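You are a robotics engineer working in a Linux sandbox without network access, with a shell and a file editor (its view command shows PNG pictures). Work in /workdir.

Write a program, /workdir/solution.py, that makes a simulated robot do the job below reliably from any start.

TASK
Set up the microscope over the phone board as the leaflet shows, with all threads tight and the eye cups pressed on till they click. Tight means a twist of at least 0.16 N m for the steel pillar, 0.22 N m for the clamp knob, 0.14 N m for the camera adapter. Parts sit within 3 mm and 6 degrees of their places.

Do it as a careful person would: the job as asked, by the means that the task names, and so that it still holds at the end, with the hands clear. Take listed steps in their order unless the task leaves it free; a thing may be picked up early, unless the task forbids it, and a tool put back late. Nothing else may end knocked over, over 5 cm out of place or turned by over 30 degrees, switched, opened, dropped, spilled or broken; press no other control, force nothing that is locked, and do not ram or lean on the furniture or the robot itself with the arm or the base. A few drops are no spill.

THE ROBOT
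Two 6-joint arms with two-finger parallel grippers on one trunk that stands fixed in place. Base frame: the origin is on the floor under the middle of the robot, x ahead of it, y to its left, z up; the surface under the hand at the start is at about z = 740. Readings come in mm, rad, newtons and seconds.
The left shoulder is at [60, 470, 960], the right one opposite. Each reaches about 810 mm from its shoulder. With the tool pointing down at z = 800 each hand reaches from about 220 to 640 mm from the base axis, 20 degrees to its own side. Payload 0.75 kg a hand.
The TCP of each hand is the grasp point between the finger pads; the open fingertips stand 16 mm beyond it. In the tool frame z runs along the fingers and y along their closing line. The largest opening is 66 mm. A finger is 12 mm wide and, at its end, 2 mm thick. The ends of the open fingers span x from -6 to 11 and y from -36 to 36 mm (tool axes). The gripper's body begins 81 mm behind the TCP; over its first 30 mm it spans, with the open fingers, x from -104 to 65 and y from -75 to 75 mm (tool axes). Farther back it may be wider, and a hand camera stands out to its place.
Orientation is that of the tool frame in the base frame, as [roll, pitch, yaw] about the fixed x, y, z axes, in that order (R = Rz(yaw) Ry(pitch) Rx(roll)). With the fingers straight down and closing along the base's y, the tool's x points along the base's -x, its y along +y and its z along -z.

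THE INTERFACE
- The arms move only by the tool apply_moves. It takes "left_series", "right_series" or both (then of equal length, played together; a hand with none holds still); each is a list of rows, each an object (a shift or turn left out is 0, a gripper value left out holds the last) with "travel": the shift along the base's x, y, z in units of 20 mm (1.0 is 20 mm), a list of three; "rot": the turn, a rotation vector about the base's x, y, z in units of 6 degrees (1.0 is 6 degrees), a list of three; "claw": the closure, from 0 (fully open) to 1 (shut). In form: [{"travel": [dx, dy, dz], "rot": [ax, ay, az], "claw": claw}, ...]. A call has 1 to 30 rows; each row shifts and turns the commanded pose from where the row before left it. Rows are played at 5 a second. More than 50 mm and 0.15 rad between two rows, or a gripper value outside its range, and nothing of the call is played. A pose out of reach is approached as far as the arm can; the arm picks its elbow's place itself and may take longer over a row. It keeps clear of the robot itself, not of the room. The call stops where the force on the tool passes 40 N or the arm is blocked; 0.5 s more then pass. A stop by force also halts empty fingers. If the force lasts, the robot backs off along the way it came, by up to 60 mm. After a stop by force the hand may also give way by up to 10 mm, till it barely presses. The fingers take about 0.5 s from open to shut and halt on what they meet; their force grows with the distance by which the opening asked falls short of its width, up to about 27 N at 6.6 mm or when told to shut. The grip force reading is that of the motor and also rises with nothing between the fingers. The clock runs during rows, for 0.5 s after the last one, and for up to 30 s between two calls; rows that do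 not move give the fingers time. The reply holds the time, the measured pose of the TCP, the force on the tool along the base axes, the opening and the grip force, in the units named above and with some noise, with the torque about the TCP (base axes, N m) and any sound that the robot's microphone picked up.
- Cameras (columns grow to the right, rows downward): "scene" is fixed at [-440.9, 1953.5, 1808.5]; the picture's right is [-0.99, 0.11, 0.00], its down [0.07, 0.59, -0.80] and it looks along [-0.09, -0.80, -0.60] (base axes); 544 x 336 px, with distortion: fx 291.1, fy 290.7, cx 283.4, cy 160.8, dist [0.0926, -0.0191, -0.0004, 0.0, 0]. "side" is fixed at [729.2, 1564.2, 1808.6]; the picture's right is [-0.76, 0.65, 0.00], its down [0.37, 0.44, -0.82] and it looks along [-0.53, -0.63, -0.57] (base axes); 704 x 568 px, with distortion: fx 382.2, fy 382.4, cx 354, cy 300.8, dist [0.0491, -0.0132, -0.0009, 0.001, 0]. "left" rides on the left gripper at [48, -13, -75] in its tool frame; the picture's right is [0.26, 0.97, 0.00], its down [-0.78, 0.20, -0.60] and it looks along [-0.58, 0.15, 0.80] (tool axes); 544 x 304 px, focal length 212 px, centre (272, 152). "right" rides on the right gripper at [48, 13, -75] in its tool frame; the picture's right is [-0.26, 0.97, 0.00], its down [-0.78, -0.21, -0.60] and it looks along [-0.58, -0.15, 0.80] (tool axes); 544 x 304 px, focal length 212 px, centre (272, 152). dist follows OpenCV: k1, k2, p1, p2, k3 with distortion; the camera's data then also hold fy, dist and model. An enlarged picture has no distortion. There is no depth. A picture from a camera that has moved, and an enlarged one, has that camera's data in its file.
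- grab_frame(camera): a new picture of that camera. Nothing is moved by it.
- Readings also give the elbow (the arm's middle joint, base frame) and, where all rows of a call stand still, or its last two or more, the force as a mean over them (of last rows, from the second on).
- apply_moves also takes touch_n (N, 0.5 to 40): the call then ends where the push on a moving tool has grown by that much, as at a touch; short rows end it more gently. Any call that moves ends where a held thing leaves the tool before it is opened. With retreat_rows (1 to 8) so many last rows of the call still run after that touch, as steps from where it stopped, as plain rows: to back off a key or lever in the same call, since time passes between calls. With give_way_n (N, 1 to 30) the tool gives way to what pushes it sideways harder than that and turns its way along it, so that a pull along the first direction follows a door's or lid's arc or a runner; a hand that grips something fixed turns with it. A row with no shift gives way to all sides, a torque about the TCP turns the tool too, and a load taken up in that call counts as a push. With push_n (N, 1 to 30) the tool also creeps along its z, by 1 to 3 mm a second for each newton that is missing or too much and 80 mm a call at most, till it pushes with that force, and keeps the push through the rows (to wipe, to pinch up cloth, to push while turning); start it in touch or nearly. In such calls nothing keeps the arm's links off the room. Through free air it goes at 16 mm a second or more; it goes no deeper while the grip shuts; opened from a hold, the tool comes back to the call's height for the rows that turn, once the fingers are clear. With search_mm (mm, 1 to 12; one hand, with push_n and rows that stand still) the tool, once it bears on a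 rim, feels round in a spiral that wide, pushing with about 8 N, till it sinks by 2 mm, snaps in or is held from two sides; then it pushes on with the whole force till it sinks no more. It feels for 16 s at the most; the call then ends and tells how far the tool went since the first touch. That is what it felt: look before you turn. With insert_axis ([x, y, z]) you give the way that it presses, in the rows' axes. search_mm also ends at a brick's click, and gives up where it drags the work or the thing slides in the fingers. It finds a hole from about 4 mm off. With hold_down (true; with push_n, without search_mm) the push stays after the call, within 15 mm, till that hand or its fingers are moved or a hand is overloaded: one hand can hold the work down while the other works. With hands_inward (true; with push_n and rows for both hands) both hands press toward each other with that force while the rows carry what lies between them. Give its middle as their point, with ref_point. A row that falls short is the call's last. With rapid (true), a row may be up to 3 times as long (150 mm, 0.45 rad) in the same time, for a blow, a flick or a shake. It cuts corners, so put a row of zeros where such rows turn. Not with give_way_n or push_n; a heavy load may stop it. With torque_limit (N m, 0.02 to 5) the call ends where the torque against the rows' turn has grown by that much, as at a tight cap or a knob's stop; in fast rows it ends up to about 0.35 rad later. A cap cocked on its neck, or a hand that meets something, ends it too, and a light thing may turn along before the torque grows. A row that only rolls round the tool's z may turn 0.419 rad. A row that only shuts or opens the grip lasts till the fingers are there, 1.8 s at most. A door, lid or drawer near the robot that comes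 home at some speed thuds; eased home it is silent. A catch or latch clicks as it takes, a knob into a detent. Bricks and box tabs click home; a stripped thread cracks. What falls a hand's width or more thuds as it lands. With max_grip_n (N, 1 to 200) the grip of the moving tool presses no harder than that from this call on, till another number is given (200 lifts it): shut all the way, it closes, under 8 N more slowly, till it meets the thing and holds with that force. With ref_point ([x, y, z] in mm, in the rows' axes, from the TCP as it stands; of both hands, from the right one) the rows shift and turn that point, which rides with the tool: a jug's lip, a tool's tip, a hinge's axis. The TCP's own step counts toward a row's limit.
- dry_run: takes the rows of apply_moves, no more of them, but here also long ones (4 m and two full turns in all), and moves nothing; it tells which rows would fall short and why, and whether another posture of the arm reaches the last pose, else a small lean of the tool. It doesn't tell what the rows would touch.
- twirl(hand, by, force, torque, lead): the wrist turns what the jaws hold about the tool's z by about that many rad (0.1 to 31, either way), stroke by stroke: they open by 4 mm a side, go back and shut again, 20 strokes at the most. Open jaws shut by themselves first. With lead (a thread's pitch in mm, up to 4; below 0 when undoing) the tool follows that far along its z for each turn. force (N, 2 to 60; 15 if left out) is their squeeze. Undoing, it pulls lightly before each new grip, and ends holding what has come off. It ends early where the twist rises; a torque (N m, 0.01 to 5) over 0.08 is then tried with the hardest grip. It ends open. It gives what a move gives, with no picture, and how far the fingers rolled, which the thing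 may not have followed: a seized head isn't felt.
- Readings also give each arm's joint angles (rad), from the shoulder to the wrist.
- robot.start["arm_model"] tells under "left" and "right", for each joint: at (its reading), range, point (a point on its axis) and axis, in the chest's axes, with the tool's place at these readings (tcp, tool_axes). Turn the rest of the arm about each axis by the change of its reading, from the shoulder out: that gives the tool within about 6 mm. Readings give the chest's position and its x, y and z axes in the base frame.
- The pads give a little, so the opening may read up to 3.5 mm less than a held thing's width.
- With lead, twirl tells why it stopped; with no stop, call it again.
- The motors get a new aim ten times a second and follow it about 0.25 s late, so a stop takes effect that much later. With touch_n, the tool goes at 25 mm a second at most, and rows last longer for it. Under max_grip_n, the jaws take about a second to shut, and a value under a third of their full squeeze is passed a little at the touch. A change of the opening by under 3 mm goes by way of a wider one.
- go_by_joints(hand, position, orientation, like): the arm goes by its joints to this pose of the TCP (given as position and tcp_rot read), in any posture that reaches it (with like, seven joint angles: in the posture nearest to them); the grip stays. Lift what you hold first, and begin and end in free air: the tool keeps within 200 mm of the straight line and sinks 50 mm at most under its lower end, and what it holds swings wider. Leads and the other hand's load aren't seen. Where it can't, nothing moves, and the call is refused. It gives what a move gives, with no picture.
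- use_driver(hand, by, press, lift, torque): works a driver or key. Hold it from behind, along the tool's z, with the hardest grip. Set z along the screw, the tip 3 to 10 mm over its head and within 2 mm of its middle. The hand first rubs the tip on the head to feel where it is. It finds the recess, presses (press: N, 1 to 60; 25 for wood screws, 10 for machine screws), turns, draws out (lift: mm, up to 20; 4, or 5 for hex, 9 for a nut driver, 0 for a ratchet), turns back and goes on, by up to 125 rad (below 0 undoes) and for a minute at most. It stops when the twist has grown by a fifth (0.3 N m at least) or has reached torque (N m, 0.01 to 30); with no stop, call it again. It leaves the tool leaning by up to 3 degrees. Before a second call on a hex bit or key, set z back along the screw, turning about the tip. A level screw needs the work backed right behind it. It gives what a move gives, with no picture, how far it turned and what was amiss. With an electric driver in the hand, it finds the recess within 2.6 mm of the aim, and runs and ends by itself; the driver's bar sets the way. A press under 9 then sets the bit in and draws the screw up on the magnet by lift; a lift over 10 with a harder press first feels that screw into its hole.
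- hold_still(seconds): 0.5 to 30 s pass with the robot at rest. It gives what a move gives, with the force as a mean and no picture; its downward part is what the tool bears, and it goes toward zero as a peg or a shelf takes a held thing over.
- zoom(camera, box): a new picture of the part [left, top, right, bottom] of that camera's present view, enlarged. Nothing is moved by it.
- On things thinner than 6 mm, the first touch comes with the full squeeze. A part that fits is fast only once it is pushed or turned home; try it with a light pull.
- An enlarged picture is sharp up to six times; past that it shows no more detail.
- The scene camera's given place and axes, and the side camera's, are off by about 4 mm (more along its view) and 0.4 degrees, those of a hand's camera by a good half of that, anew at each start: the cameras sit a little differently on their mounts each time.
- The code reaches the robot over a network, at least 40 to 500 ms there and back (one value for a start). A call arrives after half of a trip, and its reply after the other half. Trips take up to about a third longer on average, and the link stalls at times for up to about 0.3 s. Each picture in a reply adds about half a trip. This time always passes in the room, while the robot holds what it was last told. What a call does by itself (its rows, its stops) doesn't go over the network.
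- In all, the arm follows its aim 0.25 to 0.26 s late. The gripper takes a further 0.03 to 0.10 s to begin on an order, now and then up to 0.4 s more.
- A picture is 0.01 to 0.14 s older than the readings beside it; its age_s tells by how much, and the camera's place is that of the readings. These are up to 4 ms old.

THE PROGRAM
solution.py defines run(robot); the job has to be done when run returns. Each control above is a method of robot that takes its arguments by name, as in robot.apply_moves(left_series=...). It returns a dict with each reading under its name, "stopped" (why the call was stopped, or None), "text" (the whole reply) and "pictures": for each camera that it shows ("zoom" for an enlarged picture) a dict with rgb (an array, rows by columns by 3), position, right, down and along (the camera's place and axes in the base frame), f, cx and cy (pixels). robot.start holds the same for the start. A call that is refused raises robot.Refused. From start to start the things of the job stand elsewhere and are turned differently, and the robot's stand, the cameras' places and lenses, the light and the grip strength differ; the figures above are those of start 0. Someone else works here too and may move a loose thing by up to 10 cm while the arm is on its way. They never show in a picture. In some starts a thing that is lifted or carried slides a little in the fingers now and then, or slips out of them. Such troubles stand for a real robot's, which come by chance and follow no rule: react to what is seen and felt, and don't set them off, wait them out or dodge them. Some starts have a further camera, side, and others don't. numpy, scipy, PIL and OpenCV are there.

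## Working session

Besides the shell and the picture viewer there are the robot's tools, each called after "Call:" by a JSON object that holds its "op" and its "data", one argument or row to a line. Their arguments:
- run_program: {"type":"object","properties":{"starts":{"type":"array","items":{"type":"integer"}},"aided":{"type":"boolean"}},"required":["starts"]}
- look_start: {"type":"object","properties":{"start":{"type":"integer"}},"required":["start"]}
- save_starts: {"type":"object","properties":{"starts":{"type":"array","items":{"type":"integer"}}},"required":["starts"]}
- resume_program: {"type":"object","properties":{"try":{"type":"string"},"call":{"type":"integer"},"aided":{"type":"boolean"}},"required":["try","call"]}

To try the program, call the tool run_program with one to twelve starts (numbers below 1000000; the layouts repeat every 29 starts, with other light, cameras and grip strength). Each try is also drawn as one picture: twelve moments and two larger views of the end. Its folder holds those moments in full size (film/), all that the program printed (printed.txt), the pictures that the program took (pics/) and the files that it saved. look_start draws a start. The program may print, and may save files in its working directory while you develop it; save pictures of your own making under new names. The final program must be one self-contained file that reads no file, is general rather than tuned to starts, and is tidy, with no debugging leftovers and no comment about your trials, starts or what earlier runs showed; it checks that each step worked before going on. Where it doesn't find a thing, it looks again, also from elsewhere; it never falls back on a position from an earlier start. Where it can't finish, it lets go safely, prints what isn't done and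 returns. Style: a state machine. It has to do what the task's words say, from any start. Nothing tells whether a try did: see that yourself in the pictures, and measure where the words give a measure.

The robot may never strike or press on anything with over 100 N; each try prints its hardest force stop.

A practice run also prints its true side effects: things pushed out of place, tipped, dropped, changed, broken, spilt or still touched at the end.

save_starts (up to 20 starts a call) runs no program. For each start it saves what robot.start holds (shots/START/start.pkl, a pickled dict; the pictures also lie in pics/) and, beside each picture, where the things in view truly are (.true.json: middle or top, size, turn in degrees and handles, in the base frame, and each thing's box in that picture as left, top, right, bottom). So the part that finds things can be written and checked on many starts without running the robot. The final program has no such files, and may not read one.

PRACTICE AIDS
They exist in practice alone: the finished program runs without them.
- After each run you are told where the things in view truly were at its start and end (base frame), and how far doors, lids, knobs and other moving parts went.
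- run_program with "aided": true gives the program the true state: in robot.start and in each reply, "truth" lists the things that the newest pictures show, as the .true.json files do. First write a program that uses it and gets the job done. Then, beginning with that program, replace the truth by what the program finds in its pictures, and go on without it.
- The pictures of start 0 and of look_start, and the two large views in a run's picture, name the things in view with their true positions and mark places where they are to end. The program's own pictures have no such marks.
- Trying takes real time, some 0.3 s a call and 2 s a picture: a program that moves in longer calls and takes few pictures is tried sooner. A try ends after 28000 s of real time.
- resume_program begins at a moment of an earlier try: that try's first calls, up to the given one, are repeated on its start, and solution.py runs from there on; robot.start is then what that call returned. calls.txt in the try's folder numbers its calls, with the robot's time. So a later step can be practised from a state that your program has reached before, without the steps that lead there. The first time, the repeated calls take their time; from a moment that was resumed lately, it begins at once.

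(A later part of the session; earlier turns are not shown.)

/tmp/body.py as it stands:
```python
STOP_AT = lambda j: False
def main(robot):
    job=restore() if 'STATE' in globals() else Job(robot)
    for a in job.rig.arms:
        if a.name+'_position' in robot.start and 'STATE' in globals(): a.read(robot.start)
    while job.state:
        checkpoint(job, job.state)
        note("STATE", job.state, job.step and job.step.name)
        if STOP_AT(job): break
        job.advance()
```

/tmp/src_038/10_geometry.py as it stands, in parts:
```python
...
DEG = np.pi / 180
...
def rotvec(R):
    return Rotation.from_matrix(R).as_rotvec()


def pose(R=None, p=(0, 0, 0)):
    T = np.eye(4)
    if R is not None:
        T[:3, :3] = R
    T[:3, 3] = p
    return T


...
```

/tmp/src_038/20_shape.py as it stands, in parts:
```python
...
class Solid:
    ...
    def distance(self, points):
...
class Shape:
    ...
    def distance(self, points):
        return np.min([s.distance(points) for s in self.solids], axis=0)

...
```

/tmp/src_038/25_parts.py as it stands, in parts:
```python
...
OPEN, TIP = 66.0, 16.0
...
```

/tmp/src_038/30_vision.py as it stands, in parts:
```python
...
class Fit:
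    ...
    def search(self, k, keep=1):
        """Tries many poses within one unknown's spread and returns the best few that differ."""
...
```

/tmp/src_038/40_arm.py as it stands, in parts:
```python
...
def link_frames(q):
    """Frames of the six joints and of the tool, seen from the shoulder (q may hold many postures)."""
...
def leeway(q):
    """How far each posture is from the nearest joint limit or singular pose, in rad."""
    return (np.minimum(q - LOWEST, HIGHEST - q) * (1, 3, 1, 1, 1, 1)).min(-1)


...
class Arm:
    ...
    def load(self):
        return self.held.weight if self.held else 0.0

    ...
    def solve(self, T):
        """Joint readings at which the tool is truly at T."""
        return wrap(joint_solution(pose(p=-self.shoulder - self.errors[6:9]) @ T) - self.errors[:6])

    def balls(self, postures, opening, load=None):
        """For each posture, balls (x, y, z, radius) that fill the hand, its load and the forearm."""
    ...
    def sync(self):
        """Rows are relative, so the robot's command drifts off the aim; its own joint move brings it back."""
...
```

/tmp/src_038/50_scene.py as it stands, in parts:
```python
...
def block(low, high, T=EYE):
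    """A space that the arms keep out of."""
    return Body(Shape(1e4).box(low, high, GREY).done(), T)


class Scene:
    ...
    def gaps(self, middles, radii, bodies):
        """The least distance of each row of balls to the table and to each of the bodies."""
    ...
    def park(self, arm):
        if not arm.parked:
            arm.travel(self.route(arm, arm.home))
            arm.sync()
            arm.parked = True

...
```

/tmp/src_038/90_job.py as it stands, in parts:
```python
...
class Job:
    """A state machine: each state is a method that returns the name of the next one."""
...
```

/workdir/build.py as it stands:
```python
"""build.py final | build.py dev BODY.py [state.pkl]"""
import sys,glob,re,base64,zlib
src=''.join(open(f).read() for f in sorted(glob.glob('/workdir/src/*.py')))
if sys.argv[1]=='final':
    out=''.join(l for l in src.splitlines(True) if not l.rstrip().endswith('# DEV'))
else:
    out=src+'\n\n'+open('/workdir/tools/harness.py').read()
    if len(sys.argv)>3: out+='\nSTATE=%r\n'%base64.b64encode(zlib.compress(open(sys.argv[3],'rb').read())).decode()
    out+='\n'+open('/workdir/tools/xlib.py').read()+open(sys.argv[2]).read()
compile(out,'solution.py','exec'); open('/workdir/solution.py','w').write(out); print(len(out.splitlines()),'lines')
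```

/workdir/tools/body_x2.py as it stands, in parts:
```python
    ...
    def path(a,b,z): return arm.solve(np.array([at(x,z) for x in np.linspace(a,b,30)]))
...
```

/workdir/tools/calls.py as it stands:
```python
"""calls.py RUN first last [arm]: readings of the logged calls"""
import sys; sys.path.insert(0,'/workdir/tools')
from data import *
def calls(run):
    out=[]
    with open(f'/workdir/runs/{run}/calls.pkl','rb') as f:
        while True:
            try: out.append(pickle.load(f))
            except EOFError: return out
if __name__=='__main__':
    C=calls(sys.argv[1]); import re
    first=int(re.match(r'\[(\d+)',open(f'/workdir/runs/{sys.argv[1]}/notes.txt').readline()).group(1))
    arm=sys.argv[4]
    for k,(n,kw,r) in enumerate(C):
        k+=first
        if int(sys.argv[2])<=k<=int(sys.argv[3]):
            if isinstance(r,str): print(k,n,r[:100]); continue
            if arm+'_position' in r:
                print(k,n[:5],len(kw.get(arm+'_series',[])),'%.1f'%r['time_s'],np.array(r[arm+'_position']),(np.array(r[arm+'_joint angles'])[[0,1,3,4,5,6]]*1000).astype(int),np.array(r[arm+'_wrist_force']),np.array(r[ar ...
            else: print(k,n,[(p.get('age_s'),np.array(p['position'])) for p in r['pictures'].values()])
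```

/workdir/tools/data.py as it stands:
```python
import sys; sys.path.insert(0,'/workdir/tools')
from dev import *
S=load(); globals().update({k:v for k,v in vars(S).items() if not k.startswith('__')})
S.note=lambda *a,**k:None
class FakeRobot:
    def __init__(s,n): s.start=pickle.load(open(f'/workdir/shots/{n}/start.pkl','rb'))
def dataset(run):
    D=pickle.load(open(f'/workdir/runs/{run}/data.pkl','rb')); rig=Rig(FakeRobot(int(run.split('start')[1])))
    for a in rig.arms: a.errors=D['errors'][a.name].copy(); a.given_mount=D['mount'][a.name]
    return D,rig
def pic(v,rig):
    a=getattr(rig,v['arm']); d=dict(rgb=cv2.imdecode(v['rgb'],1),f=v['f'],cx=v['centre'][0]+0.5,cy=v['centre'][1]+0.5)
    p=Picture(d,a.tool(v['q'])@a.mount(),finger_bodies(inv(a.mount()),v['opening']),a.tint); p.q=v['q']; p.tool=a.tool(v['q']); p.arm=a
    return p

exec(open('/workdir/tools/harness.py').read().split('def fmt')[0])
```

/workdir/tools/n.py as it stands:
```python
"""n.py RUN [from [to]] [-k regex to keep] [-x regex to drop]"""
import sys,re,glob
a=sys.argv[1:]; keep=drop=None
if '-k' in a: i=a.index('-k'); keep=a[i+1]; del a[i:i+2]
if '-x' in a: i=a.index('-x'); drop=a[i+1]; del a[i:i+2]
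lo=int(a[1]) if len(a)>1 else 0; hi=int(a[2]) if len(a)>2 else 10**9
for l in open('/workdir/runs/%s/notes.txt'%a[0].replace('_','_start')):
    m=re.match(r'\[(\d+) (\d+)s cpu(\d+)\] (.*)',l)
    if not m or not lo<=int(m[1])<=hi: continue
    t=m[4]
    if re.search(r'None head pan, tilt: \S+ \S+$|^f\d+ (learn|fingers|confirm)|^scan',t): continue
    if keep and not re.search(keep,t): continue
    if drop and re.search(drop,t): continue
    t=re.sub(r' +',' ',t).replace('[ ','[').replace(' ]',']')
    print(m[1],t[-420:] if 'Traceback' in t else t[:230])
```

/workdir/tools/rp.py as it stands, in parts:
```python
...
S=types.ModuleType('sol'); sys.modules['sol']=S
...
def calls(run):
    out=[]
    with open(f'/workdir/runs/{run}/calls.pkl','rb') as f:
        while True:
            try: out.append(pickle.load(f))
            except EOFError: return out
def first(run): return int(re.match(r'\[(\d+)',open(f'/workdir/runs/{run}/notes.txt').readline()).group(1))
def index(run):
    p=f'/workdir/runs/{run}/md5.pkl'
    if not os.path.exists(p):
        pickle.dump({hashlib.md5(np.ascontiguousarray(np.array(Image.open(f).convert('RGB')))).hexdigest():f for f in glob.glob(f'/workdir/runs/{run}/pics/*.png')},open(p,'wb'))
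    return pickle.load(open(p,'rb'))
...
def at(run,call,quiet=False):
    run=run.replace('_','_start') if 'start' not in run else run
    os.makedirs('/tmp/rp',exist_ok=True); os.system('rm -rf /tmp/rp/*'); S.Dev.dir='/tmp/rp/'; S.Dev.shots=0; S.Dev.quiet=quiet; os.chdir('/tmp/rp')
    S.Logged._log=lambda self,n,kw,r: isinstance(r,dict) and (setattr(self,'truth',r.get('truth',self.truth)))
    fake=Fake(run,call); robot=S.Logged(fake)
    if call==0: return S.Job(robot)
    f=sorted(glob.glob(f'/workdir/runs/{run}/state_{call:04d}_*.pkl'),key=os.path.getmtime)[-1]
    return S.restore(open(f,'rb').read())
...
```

```bash
cd /workdir; cat tools/rp.py tools/harness.py tools/body_r.py tools/new.sh tools/res.sh tools/slips.py; cat tools/xlib.py | head -80; ls tools; nproc
```

```text
"""offline replay: from rp import *; job=at('028_start9',392); job.advance() ..."""
import glob,pickle,sys,types,hashlib,re,os
import numpy as np,cv2
from PIL import Image
np.set_printoptions(precision=2,suppress=True,linewidth=170)
S=types.ModuleType('sol'); sys.modules['sol']=S
for f in sorted(glob.glob('/workdir/src/*.py'))+['/workdir/tools/harness.py','/workdir/tools/xlib.py']:
    exec(compile(open(f).read(),f,'exec'),S.__dict__)
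def calls(run):
    out=[]
    with open(f'/workdir/runs/{run}/calls.pkl','rb') as f:
        while True:
            try: out.append(pickle.load(f))
            except EOFError: return out
def first(run): return int(re.match(r'\[(\d+)',open(f'/workdir/runs/{run}/notes.txt').readline()).group(1))
def index(run):
    p=f'/workdir/runs/{run}/md5.pkl'
    if not os.path.exists(p):
        pickle.dump({hashlib.md5(np.ascontiguousarray(np.array(Image.open(f).convert('RGB')))).hexdigest():f for f in glob.glob(f'/workdir/runs/{run}/pics/*.png')},open(p,'wb'))
    return pickle.load(open(p,'rb'))
class End(BaseException): pass
class Fake:
    class Refused(Exception): pass
    def __init__(self,run,at):
        self.C,self.k0,self.ix=calls(run),first(run),index(run); self.k=at-self.k0; self.start=self.reply(0)
    def reply(self,k):
        r=self.C[k][2]
        if isinstance(r,str): raise self.Refused(r)
        r=dict(r); r['pictures']={n:{**p,'rgb':np.array(Image.open(self.ix[p['rgb']]).convert('RGB'))} for n,p in r['pictures'].items() if p['rgb'] in self.ix}
        return r
    def __getattr__(self,name):
        def call(**kw):
            self.k+=1
            if self.k>=len(self.C) or self.C[self.k][0]!=name: raise End(f'call {self.k+self.k0}: {name}')
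            return self.reply(self.k)
        return call
def at(run,call,quiet=False):
    run=run.replace('_','_start') if 'start' not in run else run
    os.makedirs('/tmp/rp',exist_ok=True); os.system('rm -rf /tmp/rp/*'); S.Dev.dir='/tmp/rp/'; S.Dev.shots=0; S.Dev.quiet=quiet; os.chdir('/tmp/rp')
    S.Logged._log=lambda self,n,kw,r: isinstance(r,dict) and (setattr(self,'truth',r.get('truth',self.truth)))
    fake=Fake(run,call); robot=S.Logged(fake)
    if call==0: return S.Job(robot)
    f=sorted(glob.glob(f'/workdir/runs/{run}/state_{call:04d}_*.pkl'),key=os.path.getmtime)[-1]
    return S.restore(open(f,'rb').read())
def notes(x=None):
    for l in open('/tmp/rp/notes.txt'):
        if not (x and re.search(x,l)) and 'head pan' not in l: print(re.sub(r' +',' ',l.rstrip())[:220])
def steps(job,n=1):
    try:
        for _ in range(n): job.advance()
    except End as e: print('END',e)
def mont(files,cols,out='/tmp/m.png'):
    ims=[cv2.imread(f) if isinstance(f,str) else f for f in files]
    H=max(i.shape[0] for i in ims);W=max(i.shape[1] for i in ims); rows=(len(ims)+cols-1)//cols
    M=np.zeros((rows*H,cols*W,3),np.uint8)
    for k,im in enumerate(ims): M[k//cols*H:k//cols*H+im.shape[0],k%cols*W:k%cols*W+im.shape[1]]=im
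    cv2.imwrite(out,M)
def show(cols,*ns): mont(['/tmp/rp/f%03d.jpg'%n for n in ns],cols)
# ---------------------------------------------------------------- development harness
import pickle, time, zlib, base64, io, traceback, hashlib
np.set_printoptions(precision=2, suppress=True, linewidth=200)
class Dev:
    robot = None; count = 0; t0 = time.process_time(); shots = 0; quiet = False; dir = ''; state = ''
def overlay(fit, text=''):
    ims = []
    for pic in fit.pictures[:4]:
        im = (255 * (pic.rgb[..., ::-1] / 255.) ** 0.7).astype(np.uint8)
        for b in fit.bodies:
            x, px, n, w, _ = pic.outline(b, fit.solids)
            if len(x) == 0: continue
            pl, cl = pic.crossings(px, n, 3); hit = (cl * np.exp(-0.5 * (pl / 1.2) ** 2)).max(1)
            for p, h in zip(px, hit):
                cv2.circle(im, tuple(np.round(p * 16).astype(int).tolist()), 12, (0, 255, 0) if h > 0.35 else (0, 0, 255), -1, cv2.LINE_AA, 4)
        ims.append(im[::-1, ::-1].copy())
    im = np.vstack(ims); cv2.putText(im, text[:70], (3, 14), 0, 0.45, (0, 255, 255), 1)
    return im
def fmt(a):
    if isinstance(a, (float, np.floating)): return '%.2f' % a
    return str(a).replace('\n', ' ')
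def note(*args, fit=None):
    text = ' '.join(fmt(a) for a in args)
    tag = ''
    if fit is not None and not Dev.quiet:
        Dev.shots += 1; tag = 'f%03d ' % Dev.shots
        cv2.imwrite(Dev.dir + 'f%03d.jpg' % Dev.shots, overlay(fit, tag + text), [cv2.IMWRITE_JPEG_QUALITY, 88])
    with open(Dev.dir + 'notes.txt', 'a') as f:
        f.write('[%d %.0fs cpu%.0f] %s%s\n' % (Dev.count, Dev.robot.time if Dev.robot else 0, time.process_time() - Dev.t0, tag, text))
class Logged:
    def __init__(self, robot):
        self._r, self.Refused, self.start, self.time, self.truth = robot, robot.Refused, robot.start, 0, []
        Dev.robot = self; self._log('start', {}, robot.start)
    def _log(self, name, kw, r):
        if isinstance(r, dict):
            self.time = r.get('time_s', self.time); self.truth = r.get('truth', self.truth)
            r = dict(r); r['pictures'] = {k: {**p, 'rgb': hashlib.md5(np.ascontiguousarray(p['rgb'])).hexdigest()} for k, p in r.get('pictures', {}).items()}
        with open(Dev.dir + 'calls.pkl', 'ab') as f: pickle.dump((name, kw, r), f)
    def __getattr__(self, name):
        def call(**kw):
            Dev.count += 1
            try: r = getattr(self._r, name)(**kw)
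            except self.Refused as e:
                self._log(name, kw, str(e)); note('REFUSED', name, str(e)[:200]); raise
            self._log(name, kw, r)
            known = ('stops so far', 'time_s', 'position', 'tcp_rot', 'force', 'moment', 'grip_width', 'joint angles', 'elbow', 'chest axes', 'joints allow', 'head pan')
            odd = [l for l in r['text'].split('\n') if not any(k in l.split(':')[0] for k in known)]
            if name not in ('zoom', 'grab_frame') and (odd or r['stopped']): note('REPLY', name, r['stopped'], ' | '.join(odd)[:400])
            return r
        return call
class Packer(pickle.Pickler):
    def persistent_id(self, o):
        if isinstance(o, Logged): return 'robot'
        if isinstance(o, Shape):
            for k, s in SHAPES.items():
                if s is o: return 'shape:' + k
        if isinstance(o, Picture): return 'none'
        if isinstance(o, type) and globals().get(o.__name__) is o and o.__module__ == Dev.__module__: return 'class:' + o.__name__
class Unpacker(pickle.Unpickler):
    def persistent_load(self, k):
        if k == 'robot': return Dev.robot
        if k == 'none': return None
        return SHAPES[k[6:]] if k.startswith('shape:') else globals()[k[6:]]
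def log_move(arm, way, load, push, rows):
    with open(Dev.dir + 'moves.pkl', 'ab') as f: pickle.dump(dict(n=Dev.count, arm=arm.name, goal=arm.goal, aim=arm.aim, q=arm.q, way=way, load=load, push=push, rows=rows, trim=arm.trim, state=Dev.state), f)
def save_survey(pictures):
    pickle.dump([dict(rgb=cv2.imencode('.png',p.rgb)[1],T=p.T,f=p.f,centre=p.centre,tint=p.tint,blockers=[b.T for b in p.blockers]) for p in pictures],open(Dev.dir+'survey%04d.pkl'%Dev.count,'wb'))
def checkpoint(state, tag):
    Dev.state = tag
    with open(Dev.dir + 'state_%04d_%s.pkl' % (Dev.count, tag.replace(' ', '_')), 'wb') as f: Packer(f).dump((Dev.count, state))
def restore(data=None):
    Dev.count, state = Unpacker(io.BytesIO(data or zlib.decompress(base64.b64decode(STATE)))).load()
    for t in state.scene.things: t.weight = WEIGHTS.get(t.name, 0.3)
    if state.leg: state.leg.__dict__.setdefault('gap', 0.0); state.leg.__dict__.setdefault('sighted', state.leg.goal)
    return state
def run(robot):
    try: main(Logged(robot))
    except Exception: note(traceback.format_exc()); print(traceback.format_exc()[-150:])
STOP_AT = %STOP%
def main(robot):
    job=restore() if 'STATE' in globals() else Job(robot)
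    for a in job.rig.arms:
        if a.name+'_position' in robot.start and 'STATE' in globals(): a.read(robot.start)
    while job.state:
        checkpoint(job, job.state)
        note("STATE", job.state, job.step and job.step.name)
        if STOP_AT(job): break
        job.advance()
#!/bin/bash
# new.sh 'lambda job: ...' [body]
python3 - "${1:-lambda j: False}" "${2:-/workdir/tools/body_r.py}" <<'PY'
import sys
open('/tmp/body.py','w').write(open(sys.argv[2]).read().replace('%STOP%',sys.argv[1]))
PY
cd /workdir; python3 build.py dev /tmp/body.py
#!/bin/bash
# res.sh RUN CALL 'lambda job: ...' [body]
f=$(ls -t /workdir/runs/$1/state_$(printf %04d $2)_*.pkl | head -1)
python3 - "$3" "${4:-/workdir/tools/body_r.py}" <<'PY'
import sys
open('/tmp/body.py','w').write(open(sys.argv[2]).read().replace('%STOP%',sys.argv[1]))
PY
cd /workdir; echo $f; python3 build.py dev /tmp/body.py $f
"""slips.py GLOB: where the hand was when things left it"""
import sys; sys.path.insert(0,'/workdir/tools')
from rp import *
for d in sorted(glob.glob('/workdir/runs/'+sys.argv[1])):
    run=os.path.basename(d)
    if not os.path.exists(d+'/calls.pkl'): continue
    C=calls(run); k0=first(run); last={}
    states=[(int(re.match(r'\[(\d+)',l).group(1)),l.split('STATE')[1].strip()) for l in open(d+'/notes.txt') if ' STATE ' in l]
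    for k,(name,kw,r) in enumerate(C):
        if isinstance(r,dict) and 'left the tool' in r['text'] and name!='apply_moves': print(run,k+k0,name,r['text'][:150].replace('\n',' '))
        elif isinstance(r,dict) and 'left the tool' in r['text']:
            arm='left' if 'left_series' in kw else 'right'; rows=kw[arm+'_series']
            n=int(re.search(r'row (\d+)',r['text']).group(1)); st=[s for c,s in states if c<k+k0][-1]
            sp=[np.linalg.norm(x['travel'])*100 for x in rows]
            print(run,k+k0,st,arm,'row',n,'of',len(rows),'from',np.round(last[arm]).astype(int),'at',np.round(r[arm+'_position']).astype(int),'speed %.0f'%sp[min(n,len(rows))-1],'open',r[arm+'_grip_width'],'t',r['time_s'],[l for l in r['text'].split('\n') if 'heard' in l])
        if isinstance(r,dict):
            for a in('left','right'):
                if a+'_position' in r: last[a]=r[a+'_position']
def resumed(robot):
    job=restore()
    for a in job.rig.arms:
        if a.name+'_position' in robot.start: a.read(robot.start)
    return job
def side_look(job,point,tag,dist=130,el=12,arm=None,r=25):
    arm=job.rig.left; sc=job.scene
    if getattr(job,'watching',None)!=tag:
        Q=np.vstack([sc.viewpoints(arm,point,dist,dist+120,OPEN,88*DEG,0*DEG,15) for _ in range(6)])
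        o=job.rig.right; mid,rad=o.balls(o.q[None],o.opening); 
        def ok(q):
            m,r=arm.balls(q[None],OPEN); return (np.linalg.norm(m[0][:,None]-mid[0],axis=2)-r[:,None]-rad).min()>50
        Q=[q for q in Q if ok(q)]
        q=min(Q,key=lambda q:abs(arm.camera(q)[2,2]+np.sin(el*DEG))*500+norm(arm.camera(q)[:3,3]-point))
        arm.parked=False; arm.travel(sc.route(arm,q,OPEN),opening=OPEN); job.watching=tag
    return arm.snap(point+np.array(list(itertools.product((-r,r),repeat=3))))
D6=np.r_[1,1,1,57.3,57.3,57.3]
def truth(name): return [(t['centre'],t['yaw'],t['tilt'],t['foot_top_z']) for t in Dev.robot.truth if t['name']==name]
aim.py
body_a.py
body_collect.py
body_f.py
body_r.py
body_s.py
body_x1.py
body_x2.py
cal.pkl
calfit.py
calls.py
checks.py
close.pkl
data.py
dev.py
ed.py
fake.py
fitbase.py
fm.py
fric.py
harness.py
joints.py
kin.py
lamps.py
legs.py
lib0.py
models.py
mont.py
n.py
new.sh
plansim.py
ps.sh
py
refit.py
res.sh
rp.py
shapefit.py
slips.py
smoke.py
stitch.py
sv.py
topview.py
tr.py
track.py
truth.py
twists.py
why.py
xlib.py
zm.py
2
```

```bash
cd /workdir; tools/py tools/slips.py '03[4-8]*' 2>&1 | cut -c1-200 | head -70
```

```text
036_start12 160 hover phone board right row 25 of 25 from [303 -11 782] at [503 -67 805] speed 48 open 0.4 t 324.2 []
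037_start3 1081 hover camera adapter right row 12 of 18 from [ 466 -226  792] at [ 551 -114 1043] speed 125 open 0.1 t 1716.2 ['heard: thud']
037_start7 224 hover spot lamp right row 8 of 29 from [ 379 -422  784] at [ 372 -404  821] speed 77 open 0.0 t 416.5 []
038_start12 217 hover spot lamp right row 14 of 30 from [ 460 -346  789] at [ 546 -301  898] speed 72 open 0.0 t 431.9 ['heard: thud']
038_start12 609 hover focus arm left row 1 of 15 from [462 237 810] at [462 236 810] speed 64 open 0.1 t 1155.3 []
038_start16 452 hover focus arm right row 15 of 17 from [258 120 800] at [387 -24 881] speed 122 open 0.0 t 801.8 []
038_start19 293 go_by_joints time_s: 543.3 left_position: [298.0, 431.6, 1080.2] left_tcp_rot: [3.138, -0.002, -3.135] left_wrist_force: [-0.5, 0.3, 0.3] left_moment: [0.0, 0.0, 0
038_start3 206 hover phone board right row 15 of 15 from [295  80 787] at [527 -72 825] speed 60 open 0.0 t 368.1 []
038_start8 960 hover microscope head right row 9 of 30 from [ 554 -303  876] at [ 552 -329 1033] speed 52 open 0.0 t 1812.7 []
038_start9 175 hover phone board left row 21 of 29 from [295 266 792] at [358 -12 866] speed 71 open 0.1 t 323.5 []
```

```bash
cd /workdir; cat > /tmp/a.py <<'E'
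from rp import *
import glob
# all replies that mention the body, and the nearest passes without complaint
rows=[]
for d in sorted(glob.glob('/workdir/runs/03[4-8]*')):
    run=os.path.basename(d)
    if not os.path.exists(d+'/calls.pkl'): continue
    C=calls(run); k0=first(run)
    for k,(name,kw,r) in enumerate(C):
        if isinstance(r,str): print(run,k+k0,name,'REFUSED',r[:200]); continue
        if any('reach' in key for key in r):
            arm='left' if 'left_series' in kw else 'right'
            print(run,k+k0,arm,[ (key,r[key]) for key in r if 'reach' in key],np.round(r[arm+'_position']),np.round(r[arm+'_joint angles'],2),np.round(r[arm+'_elbow']))
E
tools/py /tmp/a.py | cut -c1-420
```

```text
035_start3 52 apply_moves REFUSED row 1 steps farther than a row can; nothing moved
038_start3 260 right [('right hand out of reach, approached as far as the arm can', "row 10 (row 10: the arm would meet the robot's body; short by 12.0 mm and 0.105 rad)")] [ 385. -134.  819.] [ 1.04  0.93  0.    2.16 -2.56  1.67 -2.68] [ 202. -233. 1090.]
038_start8 597 right [('right hand out of reach, approached as far as the arm can', "row 1 (row 1: the arm would meet the robot's body; short by 3.0 mm and 0.0 rad)")] [248. 143. 757.] [1.21 1.07 0.   0.88 0.26 0.85 2.3 ] [ 163. -197. 1051.]
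038_start8 619 right [('right hand out of reach, approached as far as the arm can', "row 3 (row 3: the arm would meet the robot's body; short by 3.0 mm and 0.0 rad)")] [250. 154. 760.] [ 1.23  1.14  0.    0.72  0.18  0.95 -0.76] [ 157. -192. 1032.]
038_start8 622 right [('right hand out of reach, approached as far as the arm can', "row 2 (row 2: the arm would meet the robot's body; short by 12.0 mm and 0.017 rad)")] [247. 155. 761.] [ 1.23  1.14  0.    0.71  0.19  0.95 -0.75] [ 160. -188. 1028.]
038_start8 631 right [('right hand out of reach, approached as far as the arm can', "row 2 (row 2: the arm would meet the robot's body; short by 6.0 mm and 0.0 rad)")] [248. 152. 756.] [ 1.23  1.14  0.    0.72  0.18  0.95 -0.75] [ 160. -188. 1030.]
038_start8 653 right [('right hand out of reach, approached as far as the arm can', "row 3 (row 3: the arm would meet the robot's body; short by 3.0 mm and 0.0 rad)")] [248. 144. 754.] [1.21 1.08 0.   0.88 0.26 0.84 2.31] [ 164. -195. 1051.]
038_start8 656 right [('right hand out of reach, approached as far as the arm can', "row 2 (row 2: the arm would meet the robot's body; short by 8.0 mm and 0.017 rad)")] [250. 146. 756.] [1.22 1.08 0.   0.87 0.26 0.83 2.31] [ 164. -195. 1051.]
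038_start8 660 right [('right hand out of reach, approached as far as the arm can', "row 2 (row 2: the arm would meet the robot's body; short by 6.0 mm and 0.0 rad)")] [248. 146. 757.] [1.22 1.08 0.   0.87 0.26 0.84 2.31] [ 161. -196. 1048.]
038_start8 665 right [('right hand out of reach, approached as far as the arm can', "row 3 (row 3: the arm would meet the robot's body; short by 5.0 mm and 0.017 rad)")] [249. 146. 758.] [1.22 1.07 0.   0.88 0.25 0.83 2.31] [ 164. -198. 1048.]
```

View /workdir/start0/pics/000_side.png

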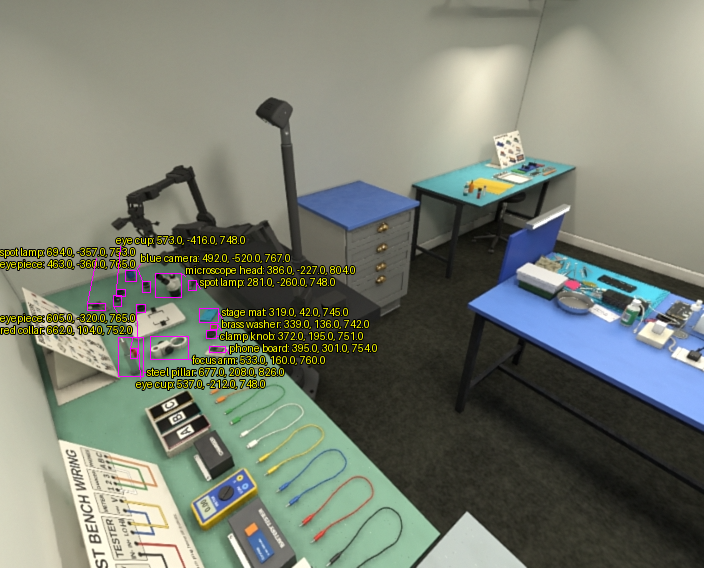

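```bash
cd /workdir; cat > tools/body_d.py <<'E'
def main(robot):
    job=Job(robot); rng=np.random.default_rng(0); out=[]
    sc=job.scene; sc.blocks=[block((185, -900, 700), (900, 900, 915))]
    for a in job.rig.arms: a.sync()
    for arm in job.rig.arms:
        sc.park(arm)
    for arm in job.rig.arms:
        n=0
        while n<(260 if arm.name=='right' else 60):
            p=np.r_[rng.uniform(190,420),rng.uniform(-600,300)*(1 if arm.name=='right' else -1),rng.uniform(750,900)]
            R=Rotation.from_euler('ZYZ',[rng.uniform(-np.pi,np.pi),np.pi-rng.uniform(0,1.5),rng.uniform(-np.pi,np.pi)]).as_matrix()
            q=arm.solve(pose(R,p))
            if leeway(q)<0.05: continue
            g=sc.gaps(*arm.balls(q[None],OPEN),[sc.trunk])
            if len(g)<2 or not -25<g[1,0]<25 or g[0,0]<0: continue
            q0=arm.aim
            mid=q.copy(); mid[1]=q[1]-0.5
            path=np.vstack([np.linspace(q0,mid,15),np.linspace(mid,q,17)[1:]])
            if leeway(path).min()<0: continue
            tools=link_frames(path)[6]
            rows=[{"travel":((b-a)[:3,3]/20).tolist(),"rot":(rotvec(b[:3,:3]@a[:3,:3].T)/(6*DEG)).tolist()} for a,b in zip(tools,tools[1:])]
            try: r=robot._r.dry_run(**{arm.name+'_series':rows})['text']
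            except robot.Refused as e: r='REFUSED '+str(e)
            out.append((arm.name,path,r)); n+=1
    pickle.dump(out,open('dry.pkl','wb'))
E
bash tools/new.sh 'x' tools/body_d.py
```

```text
2945 lines
```

Call:
{"op": "run_program", "data": {
  "starts": [0],
  "aided": true
}}

```text
start 0: the program ran to its end; ended at 50 s after 326 calls; force stops 0; side effects: none; picture: runs/039_start0/film.png
truly, at the start (base frame, mm): stage mat middle [319.0, 42.0, 745.0], turned -136.0 degrees; phone board middle [395.0, 301.0, 754.0], turned -53.0 degrees; red collar middle [662.0, 104.0, 752.0], turned -96.0 degrees; focus arm middle [533.0, 160.0, 760.0], turned -79.0 degrees; brass washer middle [339.0, 136.0, 742.0], turned 10.0 degrees; microscope head middle [386.0, -227.0, 804.0], turned 97.0 degrees; eyepiece middle [463.0, -360.0, 765.0], turned -115.0 degrees; eyepiece middle [605.0, -320.0, 765.0], turned -155.0 degrees; blue camera middle [492.0, -520.0, 767.0], turned -161.0 degrees; spot lamp middle [694.0, -357.0, 753.0], turned 54.0 degrees; spot lamp middle [281.0, -260.0, 748.0], turned -39.0 degrees; steel pillar middle [677.0, 208.0, 826.0], turned -98.0 degrees; clamp knob middle [372.0, 195.0, 751.0], turned 15.0 degrees; eye cup middle [573.0, -416.0, 748.0], turned -81.0 degrees; eye cup middle [537.0, -212.0, 748.0], turned -26.0 degrees; camera adapter middle [352.0, -351.0, 757.0], turned 141.0 degrees
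truly, at the end (base frame, mm): stage mat middle [319.0, 42.0, 745.0], turned -136.0 degrees; phone board middle [395.0, 301.0, 754.0], turned -53.0 degrees; red collar middle [662.0, 104.0, 752.0], turned -96.0 degrees; focus arm middle [533.0, 160.0, 760.0], turned -79.0 degrees; brass washer middle [339.0, 136.0, 742.0], turned 10.0 degrees; microscope head middle [386.0, -227.0, 804.0], turned 97.0 degrees; eyepiece middle [463.0, -360.0, 765.0], turned -115.0 degrees; eyepiece middle [605.0, -320.0, 765.0], turned -155.0 degrees; blue camera middle [492.0, -520.0, 767.0], turned -161.0 degrees; spot lamp middle [694.0, -357.0, 753.0], turned 54.0 degrees; spot lamp middle [281.0, -260.0, 748.0], turned -39.0 degrees; steel pillar middle [677.0, 208.0, 826.0], turned -98.0 degrees; clamp knob middle [372.0, 195.0, 751.0], turned 15.0 degrees; eye cup middle [573.0, -416.0, 748.0], turned -81.0 degrees; eye cup middle [537.0, -212.0, 748.0], turned -26.0 degrees; camera adapter middle [352.0, -351.0, 757.0], turned 141.0 degrees
```

```bash
cd /workdir; cat > /tmp/a.py <<'E'
from rp import *
D=pickle.load(open('/workdir/runs/039_start0/dry.pkl','rb'))
from collections import Counter
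print(Counter(re.sub(r'[\d.]+','N',t)[:230] for _,_,t in D).most_common(8))
print([t for _,_,t in D if 'body' in t][0][:900])
E
tools/py /tmp/a.py | cut -c1-2500
```

```text
[('every row is in reach', 201), ("right hand would fall short: row N (row N: the arm would meet the robot's body; short by N mm and N rad; no clear posture reaches the last pose from here; it does with the tool turned by [N, N, -N] rad about the base axes)", 9), ("right hand would fall short: row N, N, N (row N: the arm would meet the robot's body; short by N mm and N rad; no clear posture reaches the last pose from here)", 8), ("right hand would fall short: row N (row N: the arm would meet the robot's body; short by N mm and N rad; no clear posture reaches the last pose from here; it does with the tool turned by [-N, N, -N] rad about the base axes)", 7), ("right hand would fall short: row N (row N: the arm would meet the robot's body; short by N mm and N rad; no clear posture reaches the last pose from here; it does with the tool turned by [N, N, N] rad about the base axes)", 7), ("right hand would fall short: row N, N (row N: the arm would meet the robot's body; short by N mm and N rad; no clear posture reaches the last pose from here)", 7), ("right hand would fall short: row N, N (row N: the arm would meet the robot's body; short by N mm and N rad; no clear posture reaches the last pose from here; it does with the tool turned by [-N, N, -N] rad about the base axes)", 7), ("right hand would fall short: row N (row N: the arm would meet the robot's body; short by N mm and N rad; no clear posture reaches the last pose from here)", 6)]
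right hand would fall short: row 27, 28, 29, 30 (row 27: the arm would meet the robot's body; short by 11.0 mm and 0.035 rad; no clear posture reaches the last pose from here; it does with the tool turned by [-0.122, 0.227, 0.035] rad about the base axes)
```

```bash
cd /workdir; cat > /tmp/a.py <<'E'
from rp import *
D=pickle.load(open('/workdir/runs/039_start0/dry.pkl','rb'))
job=at('039_0',0); sc=job.scene
arms={a.name:a for a in job.rig.arms}
ok=[];bad=[]
for name,path,t in D:
    arm=arms[name]
    m=re.search(r'short: row (\d+)',t)
    if m and 'body' not in t: print(t[:150]); continue
    k=int(m.group(1)) if m else 31
    ok+=[(name,q) for q in path[max(1,k-3):k]]
    if m: bad.append((name,path[k],re.search(r'short by ([\d.]+) mm and ([\d.]+)',t).groups()))
def parts(name,q):
    mid,rad=arms[name].balls(q[None],OPEN); d=sc.trunk.shape.distance(mid[0])-rad
    nf=2*len(S.FINGER_BALLS); npalm=len(S.PALM_BALLS)
    return np.r_[d[:nf].min(),d[nf:nf+14].min(),d[nf+14:nf+16].min(),d[nf+16:nf+npalm].min(),d[nf+npalm],d[nf+npalm+1:].min()], mid[0][d.argmin()]
OPEN=66
print('fingers palm wrist motor cam forearm')
B=[(parts(n,q),q,s) for n,q,s in bad]
for (g,p),q,s in sorted(B,key=lambda b:-b[0][0].min())[:28]: print(g.round(),p.round(),q,s)
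G=np.array([parts(n,q)[0] for n,q in ok]); print('ok min gaps',np.percentile(G,[0,1,5],axis=0))
print(np.percentile([b[0][0].min() for b in B],[0,25,50,75,90,100]))
for q in ([1.21,1.07,.88,.26,.85,2.3],[1.23,1.14,.72,.18,.95,-.76],[1.04,.93,2.16,-2.56,1.67,-2.68]): print(parts('right',np.array(q)))
pickle.dump((ok,bad),open('/tmp/okbad.pkl','wb'))
E
tools/py /tmp/a.py | cut -c1-250
```

```text
Traceback (most recent call last):
  File "/tmp/a.py", line 3, in <module>
    job=at('039_0',0); sc=job.scene
  File "/workdir/tools/rp.py", line 41, in at
    fake=Fake(run,call); robot=S.Logged(fake)
  File "/workdir/tools/rp.py", line 25, in __init__
    self.C,self.k0,self.ix=calls(run),first(run),index(run); self.k=at-self.k0; self.start=self.reply(0)
                                      ~~~~~^^^^^
  File "/workdir/tools/rp.py", line 15, in first
    def first(run): return int(re.match(r'\[(\d+)',open(f'/workdir/runs/{run}/notes.txt').readline()).group(1))
                                                   ~~~~^^^^^^^^^^^^^^^^^^^^^^^^^^^^^^^^^^
FileNotFoundError: [Errno 2] No such file or directory: '/workdir/runs/039_start0/notes.txt'
```

```bash
cd /workdir; sed -i "s/at('039_0',0)/at('038_3',0)/" /tmp/a.py; tools/py /tmp/a.py | cut -c1-250
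```

```text
fingers palm wrist motor cam forearm
[27. 22. 71. 43. 70. 98.] [ 175. -592.  860.] [-1.12  0.43  2.46  0.98  1.4   2.73] ('5.0', '0.035')
[ 14.  25.  77. 100.  79. 121.] [ 177. -498.  885.] [-0.02 -0.02  2.48 -0.22  1.18  1.72] ('4.0', '0.017')
[ 47.  22.  33.  11. 114.  21.] [189. 404. 892.] [-0.8   0.58  2.49  1.12  1.31  2.1 ] ('6.0', '0.035')
[11. 28. 56. 11. 97. 80.] [ 200. -417.  871.] [ 0.36  0.7   2.37 -0.71  1.44 -2.05] ('5.0', '0.035')
[26. 20. 60.  9. 90. 96.] [ 126. -117.  874.] [ 1.37  0.31  2.27 -1.53  0.73 -0.11] ('3.0', '0.0')
[  9.  19.  69. 103.  58. 115.] [ 172. -500.  881.] [-0.37 -0.07  2.52  0.18  1.14  0.83] ('6.0', '0.035')
[  8.   8.  53.  23.  67. 101.] [ 192. -224.  843.] [ 1.22  0.22  2.4  -1.27  0.56  0.02] ('6.0', '0.017')
[ 83.  63.  73.   8. 131.  84.] [181. 570. 871.] [ 0.78  0.25  2.56 -1.06  1.04 -1.38] ('4.0', '0.017')
[ 6. 15. 58. 93. 55. 54.] [ 195. -556.  828.] [-0.83  0.07  2.69  0.99  0.57 -0.37] ('8.0', '0.035')
[ 76.  67.  79.   6. 132.  90.] [141. -85. 871.] [ 1.41  0.62  1.68 -0.77  1.86 -0.91] ('4.0', '0.017')
[ 58.  42.  73.   5. 118.  84.] [ 139. -153.  870.] [ 1.43  0.28  2.41 -1.77  1.14  0.04] ('4.0', '0.017')
[ 5. 20. 59.  8. 74. 97.] [184. 112. 845.] [-1.44  0.34  2.22  1.83  0.49  0.2 ] ('4.0', '0.0')
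[  5.  50.  88. 102.  77. 118.] [ 191. -565.  834.] [-0.52  0.19  2.44 -0.22  0.89 -1.35] ('8.0', '0.035')
[  5.  23.  70.  28.  75. 104.] [178.  40. 846.] [ 1.54  0.75  1.38 -1.07  1.02 -0.4 ] ('4.0', '0.0')
[ 4. 11. 44. 87. 13. 62.] [ 186. -477.  843.] [-0.59  0.63  2.42  0.76  1.49 -2.72] ('5.0', '0.035')
[34. 19. 44.  3. 89. 90.] [142. 142. 868.] [ 1.36  1.13  0.67 -0.44  1.   -1.48] ('7.0', '0.017')
[  3.  34.  79.  35.  35. 113.] [ 174. -382.  836.] [ 1.13  0.05  2.5  -0.49  1.17 -0.18] ('5.0', '0.035')
[ 72.  62.  75.   3. 131. 101.] [ 174. -134.  868.] [ 1.29  0.38  2.1  -1.15  1.1  -0.71] ('6.0', '0.017')
[  3.  71.  97. 123.  77. 147.] [186. 560. 837.] [ 1.03  0.58  2.2  -0.5   1.71  0.76] ('5.0', '0.035')
[ 2. 15. 58. 68. 21. 89.] [177. 365. 835.] [-1.21 -0.16  2.63  0.59  0.98  0.14] ('3.0', '0.017')
[31. 23. 62.  2. 91. 58.] [150. 237. 867.] [-1.32  0.15  2.66  1.5   1.05 -0.22] ('8.0', '0.035')
[  2.  87. 106. 110.  75. 169.] [168. -90. 835.] [ 1.04  0.52  1.67  0.46  1.16 -1.2 ] ('4.0', '0.017')
[ 2. 28. 63. 35. 68. 67.] [ 186. -335.  840.] [ 0.98 -0.01  2.66 -0.89  0.44 -0.56] ('9.0', '0.035')
[ 3.  3. 51.  2. 59. 64.] [ 192. -465.  954.] [-0.43  0.32  2.62  0.93  1.2   2.71] ('6.0', '0.035')
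[ 1. 18. 63. 28. 63. 60.] [ 185. -309.  840.] [ 1.23  0.04  2.68 -1.32  0.71  0.25] ('9.0', '0.035')
[  1.  16.  60.  52.  53. 111.] [ 190. -258.  829.] [ 0.86  0.18  2.47  0.24  0.3  -1.44] ('11.0', '0.035')
[ 1. 12. 45.  9. 62. 98.] [190.  56. 826.] [ 1.43  0.89  1.11 -0.55  0.91 -1.31] ('17.0', '0.035')
[  0.  32.  65. 106.  11. 110.] [188.  50. 833.] [ 1.32  0.56  1.72 -0.79  0.29  0.65] ('6.0', '0.017')
ok min gaps [[ -3.92 -10.24  -0.82 -13.64 -15.29 -12.35]
 [ -1.52  -3.98  16.69   1.97  -8.38   7.54]
 [  2.37   4.08  40.02  15.79  10.29  37.59]]
[-20.4   -6.89  -3.29  -0.03   4.83  21.53]
(array([11.59, -1.  , 53.77, 69.87, 53.25, 90.82]), array([194.7 ,  95.34, 845.56]))
(array([13.09, -1.54, 52.6 , 50.53, 55.53, 91.43]), array([192.77, 108.49, 846.69]))
(array([113.8 ,  70.85,  25.93,  64.82,  99.  , -17.41]), array([ 207.59, -218.56,  792.01]))
```

```bash
cd /workdir; python3 tools/n.py 038_3 236 275 -x 'found|scan' | cut -c1-210; python3 tools/calls.py 038_start3 257 267 right | cut -c1-200
```

```text
236 f070 stand phone board 0.56 0.81 of 122 arm [-0.38 0.24 1.22 0.18 0.07 -0.03] play [0.95 -0.4 -3.05 0.87 0.59 0.32] swivel []
236 CHECK phone board [1.16 -18.32 4.95 3.37 -0.84 -2.24] [([505.0, -80.0, 768.0], -93.0, 179, [766.0, 771.0])]
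236 STATE plan phone board
236 plan phone board right tilt -12 hold 10 total 6.75 pick 1.89 put 4.03 stop 0 [501.65 -64.55 766.]
236 STATE take phone board
240 f071 stand phone board 0.52 0.79 of 127 arm [-0.57 0.25 1.01 0.07 0.14 -0.01] play [0.8 2.38 -2.31 -1.04 -0.76 -0.17] swivel []
244 crept 0.83 [-0.52 0.17 -0.27] 0.71 [-3.2 -1.8 0.8]
246 close 24.70 26 32.90
247 lifted lag [-3.54 -2.97 1.74 0.41 -5.1 -0.28] [0.6 0.5 -3.]
248 f072 hand phone board 1 0 0.41 [-0.04 1.36 -0.42 -1.31 -0.15 -0.12] open 24.70
248 f073 hand phone board 3 0 0.41 [-0.06 1.36 -0.52 -1.58 -0.15 -0.08] open 24.70
248 f074 hand phone board 3 18 0.41 [-0.04 1.37 -0.42 -1.25 -0.14 -0.13] open 24.70
248 f075 hand phone board 3 -18 0.42 [-0.08 1.36 -0.64 -1.89 -0.16 -0.05] open 24.70
248 f076 hand phone board 3 40 0.40 [0.02 1.66 3.06 5.39 -0.36 0.13] open 24.70
248 f077 hand phone board 3 -40 0.27 [-0.1 4.35 0.66 -32. -0.09 -0.07] open 24.70
248 f078 hand phone board 3 65 0.17 [-0.02 12.3 -0.64 52.02 0.22 -0.13] open 24.70
248 f079 hand phone board 3 -65 0.20 [-0.11 9.7 1.5 -50.18 -0.2 -0.08] open 24.70
248 TROUBLE take the phone board is not seen in the hand
248 STATE recover phone board
251 f080 stand base 0.91 0.91 of 147 arm [-0.25 0.01 0.3 0.02 0.11 0.] play [0.38 -0.24 0.02 0. 0.01 0.02] swivel []
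251 f081 stand base 0.91 0.91 of 148 arm [-0.3 0.04 0.31 0.02 0.11 0.] play [0. -0.01 0.02 0. 0.01 0.] swivel []
251 STATE hover phone board
251 sights [62.24 0. 31.3 0. 0. 14.83 0. 13.66 0.]
254 f082 hand phone board 1 0 0.43 [-0.08 1.87 -0.37 -2.62 -0.03 0.16] open 24.70
254 f083 hand phone board 3 0 0.44 [-0.1 1.88 -0.51 -3.08 -0.03 0.22] open 24.70
254 f084 hand phone board 3 18 0.43 [-0.15 1.23 -0.78 -0.9 0.12 -0.2] open 24.70
254 f085 hand phone board 3 -18 0.44 [-0.11 1.88 -0.59 -3.4 -0.01 0.27] open 24.70
254 f086 hand phone board 3 40 0.35 [-0. 2.03 3.15 5.01 -0.21 0.37] open 24.70
254 f087 hand phone board 3 -40 0.37 [-0.18 6.98 8.76 -31.03 -0.05 0.17] open 24.70
254 f088 hand phone board 3 65 0.70 [-0.06 -6.23 3.96 98.01 0.17 0.14] open 24.70
254 f089 stand stage mat 0.82 0.86 of 65 arm [-0.58 0.49 1.3 -0.05 0.13 -0.03] play [0.3 0. -0.02 0.01 -0. 0.15] swivel []
254 TROUBLE hover the phone board sits badly in the hand
254 STATE recover phone board
257 f090 stand base 0.72 0.66 of 176 arm [-0.26 -0.08 0.45 -0.01 0.11 0.] play [0.34 -0.39 0.03 0. 0.01 -0.02] swivel []
257 f091 stand base 0.72 0.66 of 175 arm [-0.3 -0.03 0.44 -0.01 0.12 -0.] play [0.01 -0.01 0.03 0. 0.01 -0.] swivel []
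257 STATE hover phone board
257 sights [0 0 0 0 0 0 0 0 0]
260 REPLY apply_moves None right hand out of reach, approached as far as the arm can: row 10 (row 10: the arm would meet the robot's body; short by 12.0 mm and 0.105 rad)
260 TROUBLE hover the right arm was stopped: None
260 STATE recover phone board
264 f092 stand base 0.72 0.64 of 97 arm [-0. 0.38 0.63 0.13 0.01 0.01] play [0.13 0.58 0.03 0.01 0.01 0.01] swivel []
264 f093 stand base 0.72 0.64 of 97 arm [-0.01 0.28 0.64 0.12 0.01 -0.01] play [-0. 0.01 0.03 0.01 0.01 -0.01] swivel []
264 STATE hover phone board
264 sights [0 0 0 0 0 0 0 0 0]
265 REPLY apply_moves stopped in row 23 (right hand): the arm was blocked (hand on something outside); the commanded pose is now the measured one the right wrist leant on something, up to 26 N | stopped in row 
265 TROUBLE hover the right arm was stopped: stopped in row 23 (right hand): the arm was blocked (hand on something outside); the commanded pose is now the measured one
265 STATE recover phone board
267 STATE seek phone board
257 zoom [(0.037, array([526.1, -33.3, 988. ]))]
258 apply 30 445.2 [ 491.9 -203.5  832.4] [ 838  822 1283 -822 1360  323] [0.8 0.8 0.7] [ 0.1  -0.03 -0.01] 24.7 32.4 
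259 apply 30 451.8 [ 454.3 -180.9  845.6] [  984   906  1950 -2140  1597 -1946] [0.8 0.6 0.8] [ 0.08  0.11 -0.02] 24.7 32.9 
260 apply 17 454.4 [ 385.2 -133.5  818.9] [ 1038   934  2162 -2560  1674 -2683] [1.  1.2 0.1] [-0.04  0.11 -0.07] 24.7 33.2 
261 apply 30 461.1 [ 446.9 -142.5  852.7] [  969   518  1827 -1281   775  -752] [-0.8  0.1 -2.1] [-0.07 -0.04  0.  ] 24.7 32.7 
262 apply 4 462.6 [ 443.8 -121.8  867.1] [  963   478  1794 -1157   689  -569] [-0.2  1.  -2.5] [-0.06 -0.03  0.01] 24.7 32.8 
263 go_by 0 463.4 [ 447.5 -121.5  869.7] [  953   475  1789 -1155   674  -564] [-0.8 -0.3 -2.5] [-0.02 -0.01 -0.02] 24.7 33.0 
264 zoom [(0.026, array([ 412.5, -165.5,  939.3]))]
265 apply 30 473.0 [ 385.9 -220.   756.6] [  374   808  1578   642  1260 -1393] [1.8 0.9 2.3] [ 0.05  0.07 -0.05] 1.6 32.9 stopped in row 23 (right hand): the arm was blocked (hand on something outsid
266 apply 1 474.0 [ 378.2 -216.9  767.4] [  387   785  1587   635  1293 -1386] [-7.8 -5.3 18.8] [-0.26  0.22  0.03] 38.8 0.2 
267 apply 7 476.0 [ 401.  -233.6  799. ] [  344   749  1515   578  1395 -1351] [-0.5  0.7 -1.7] [ 0.02 -0.03 -0.05] 41.9 0.1 
```

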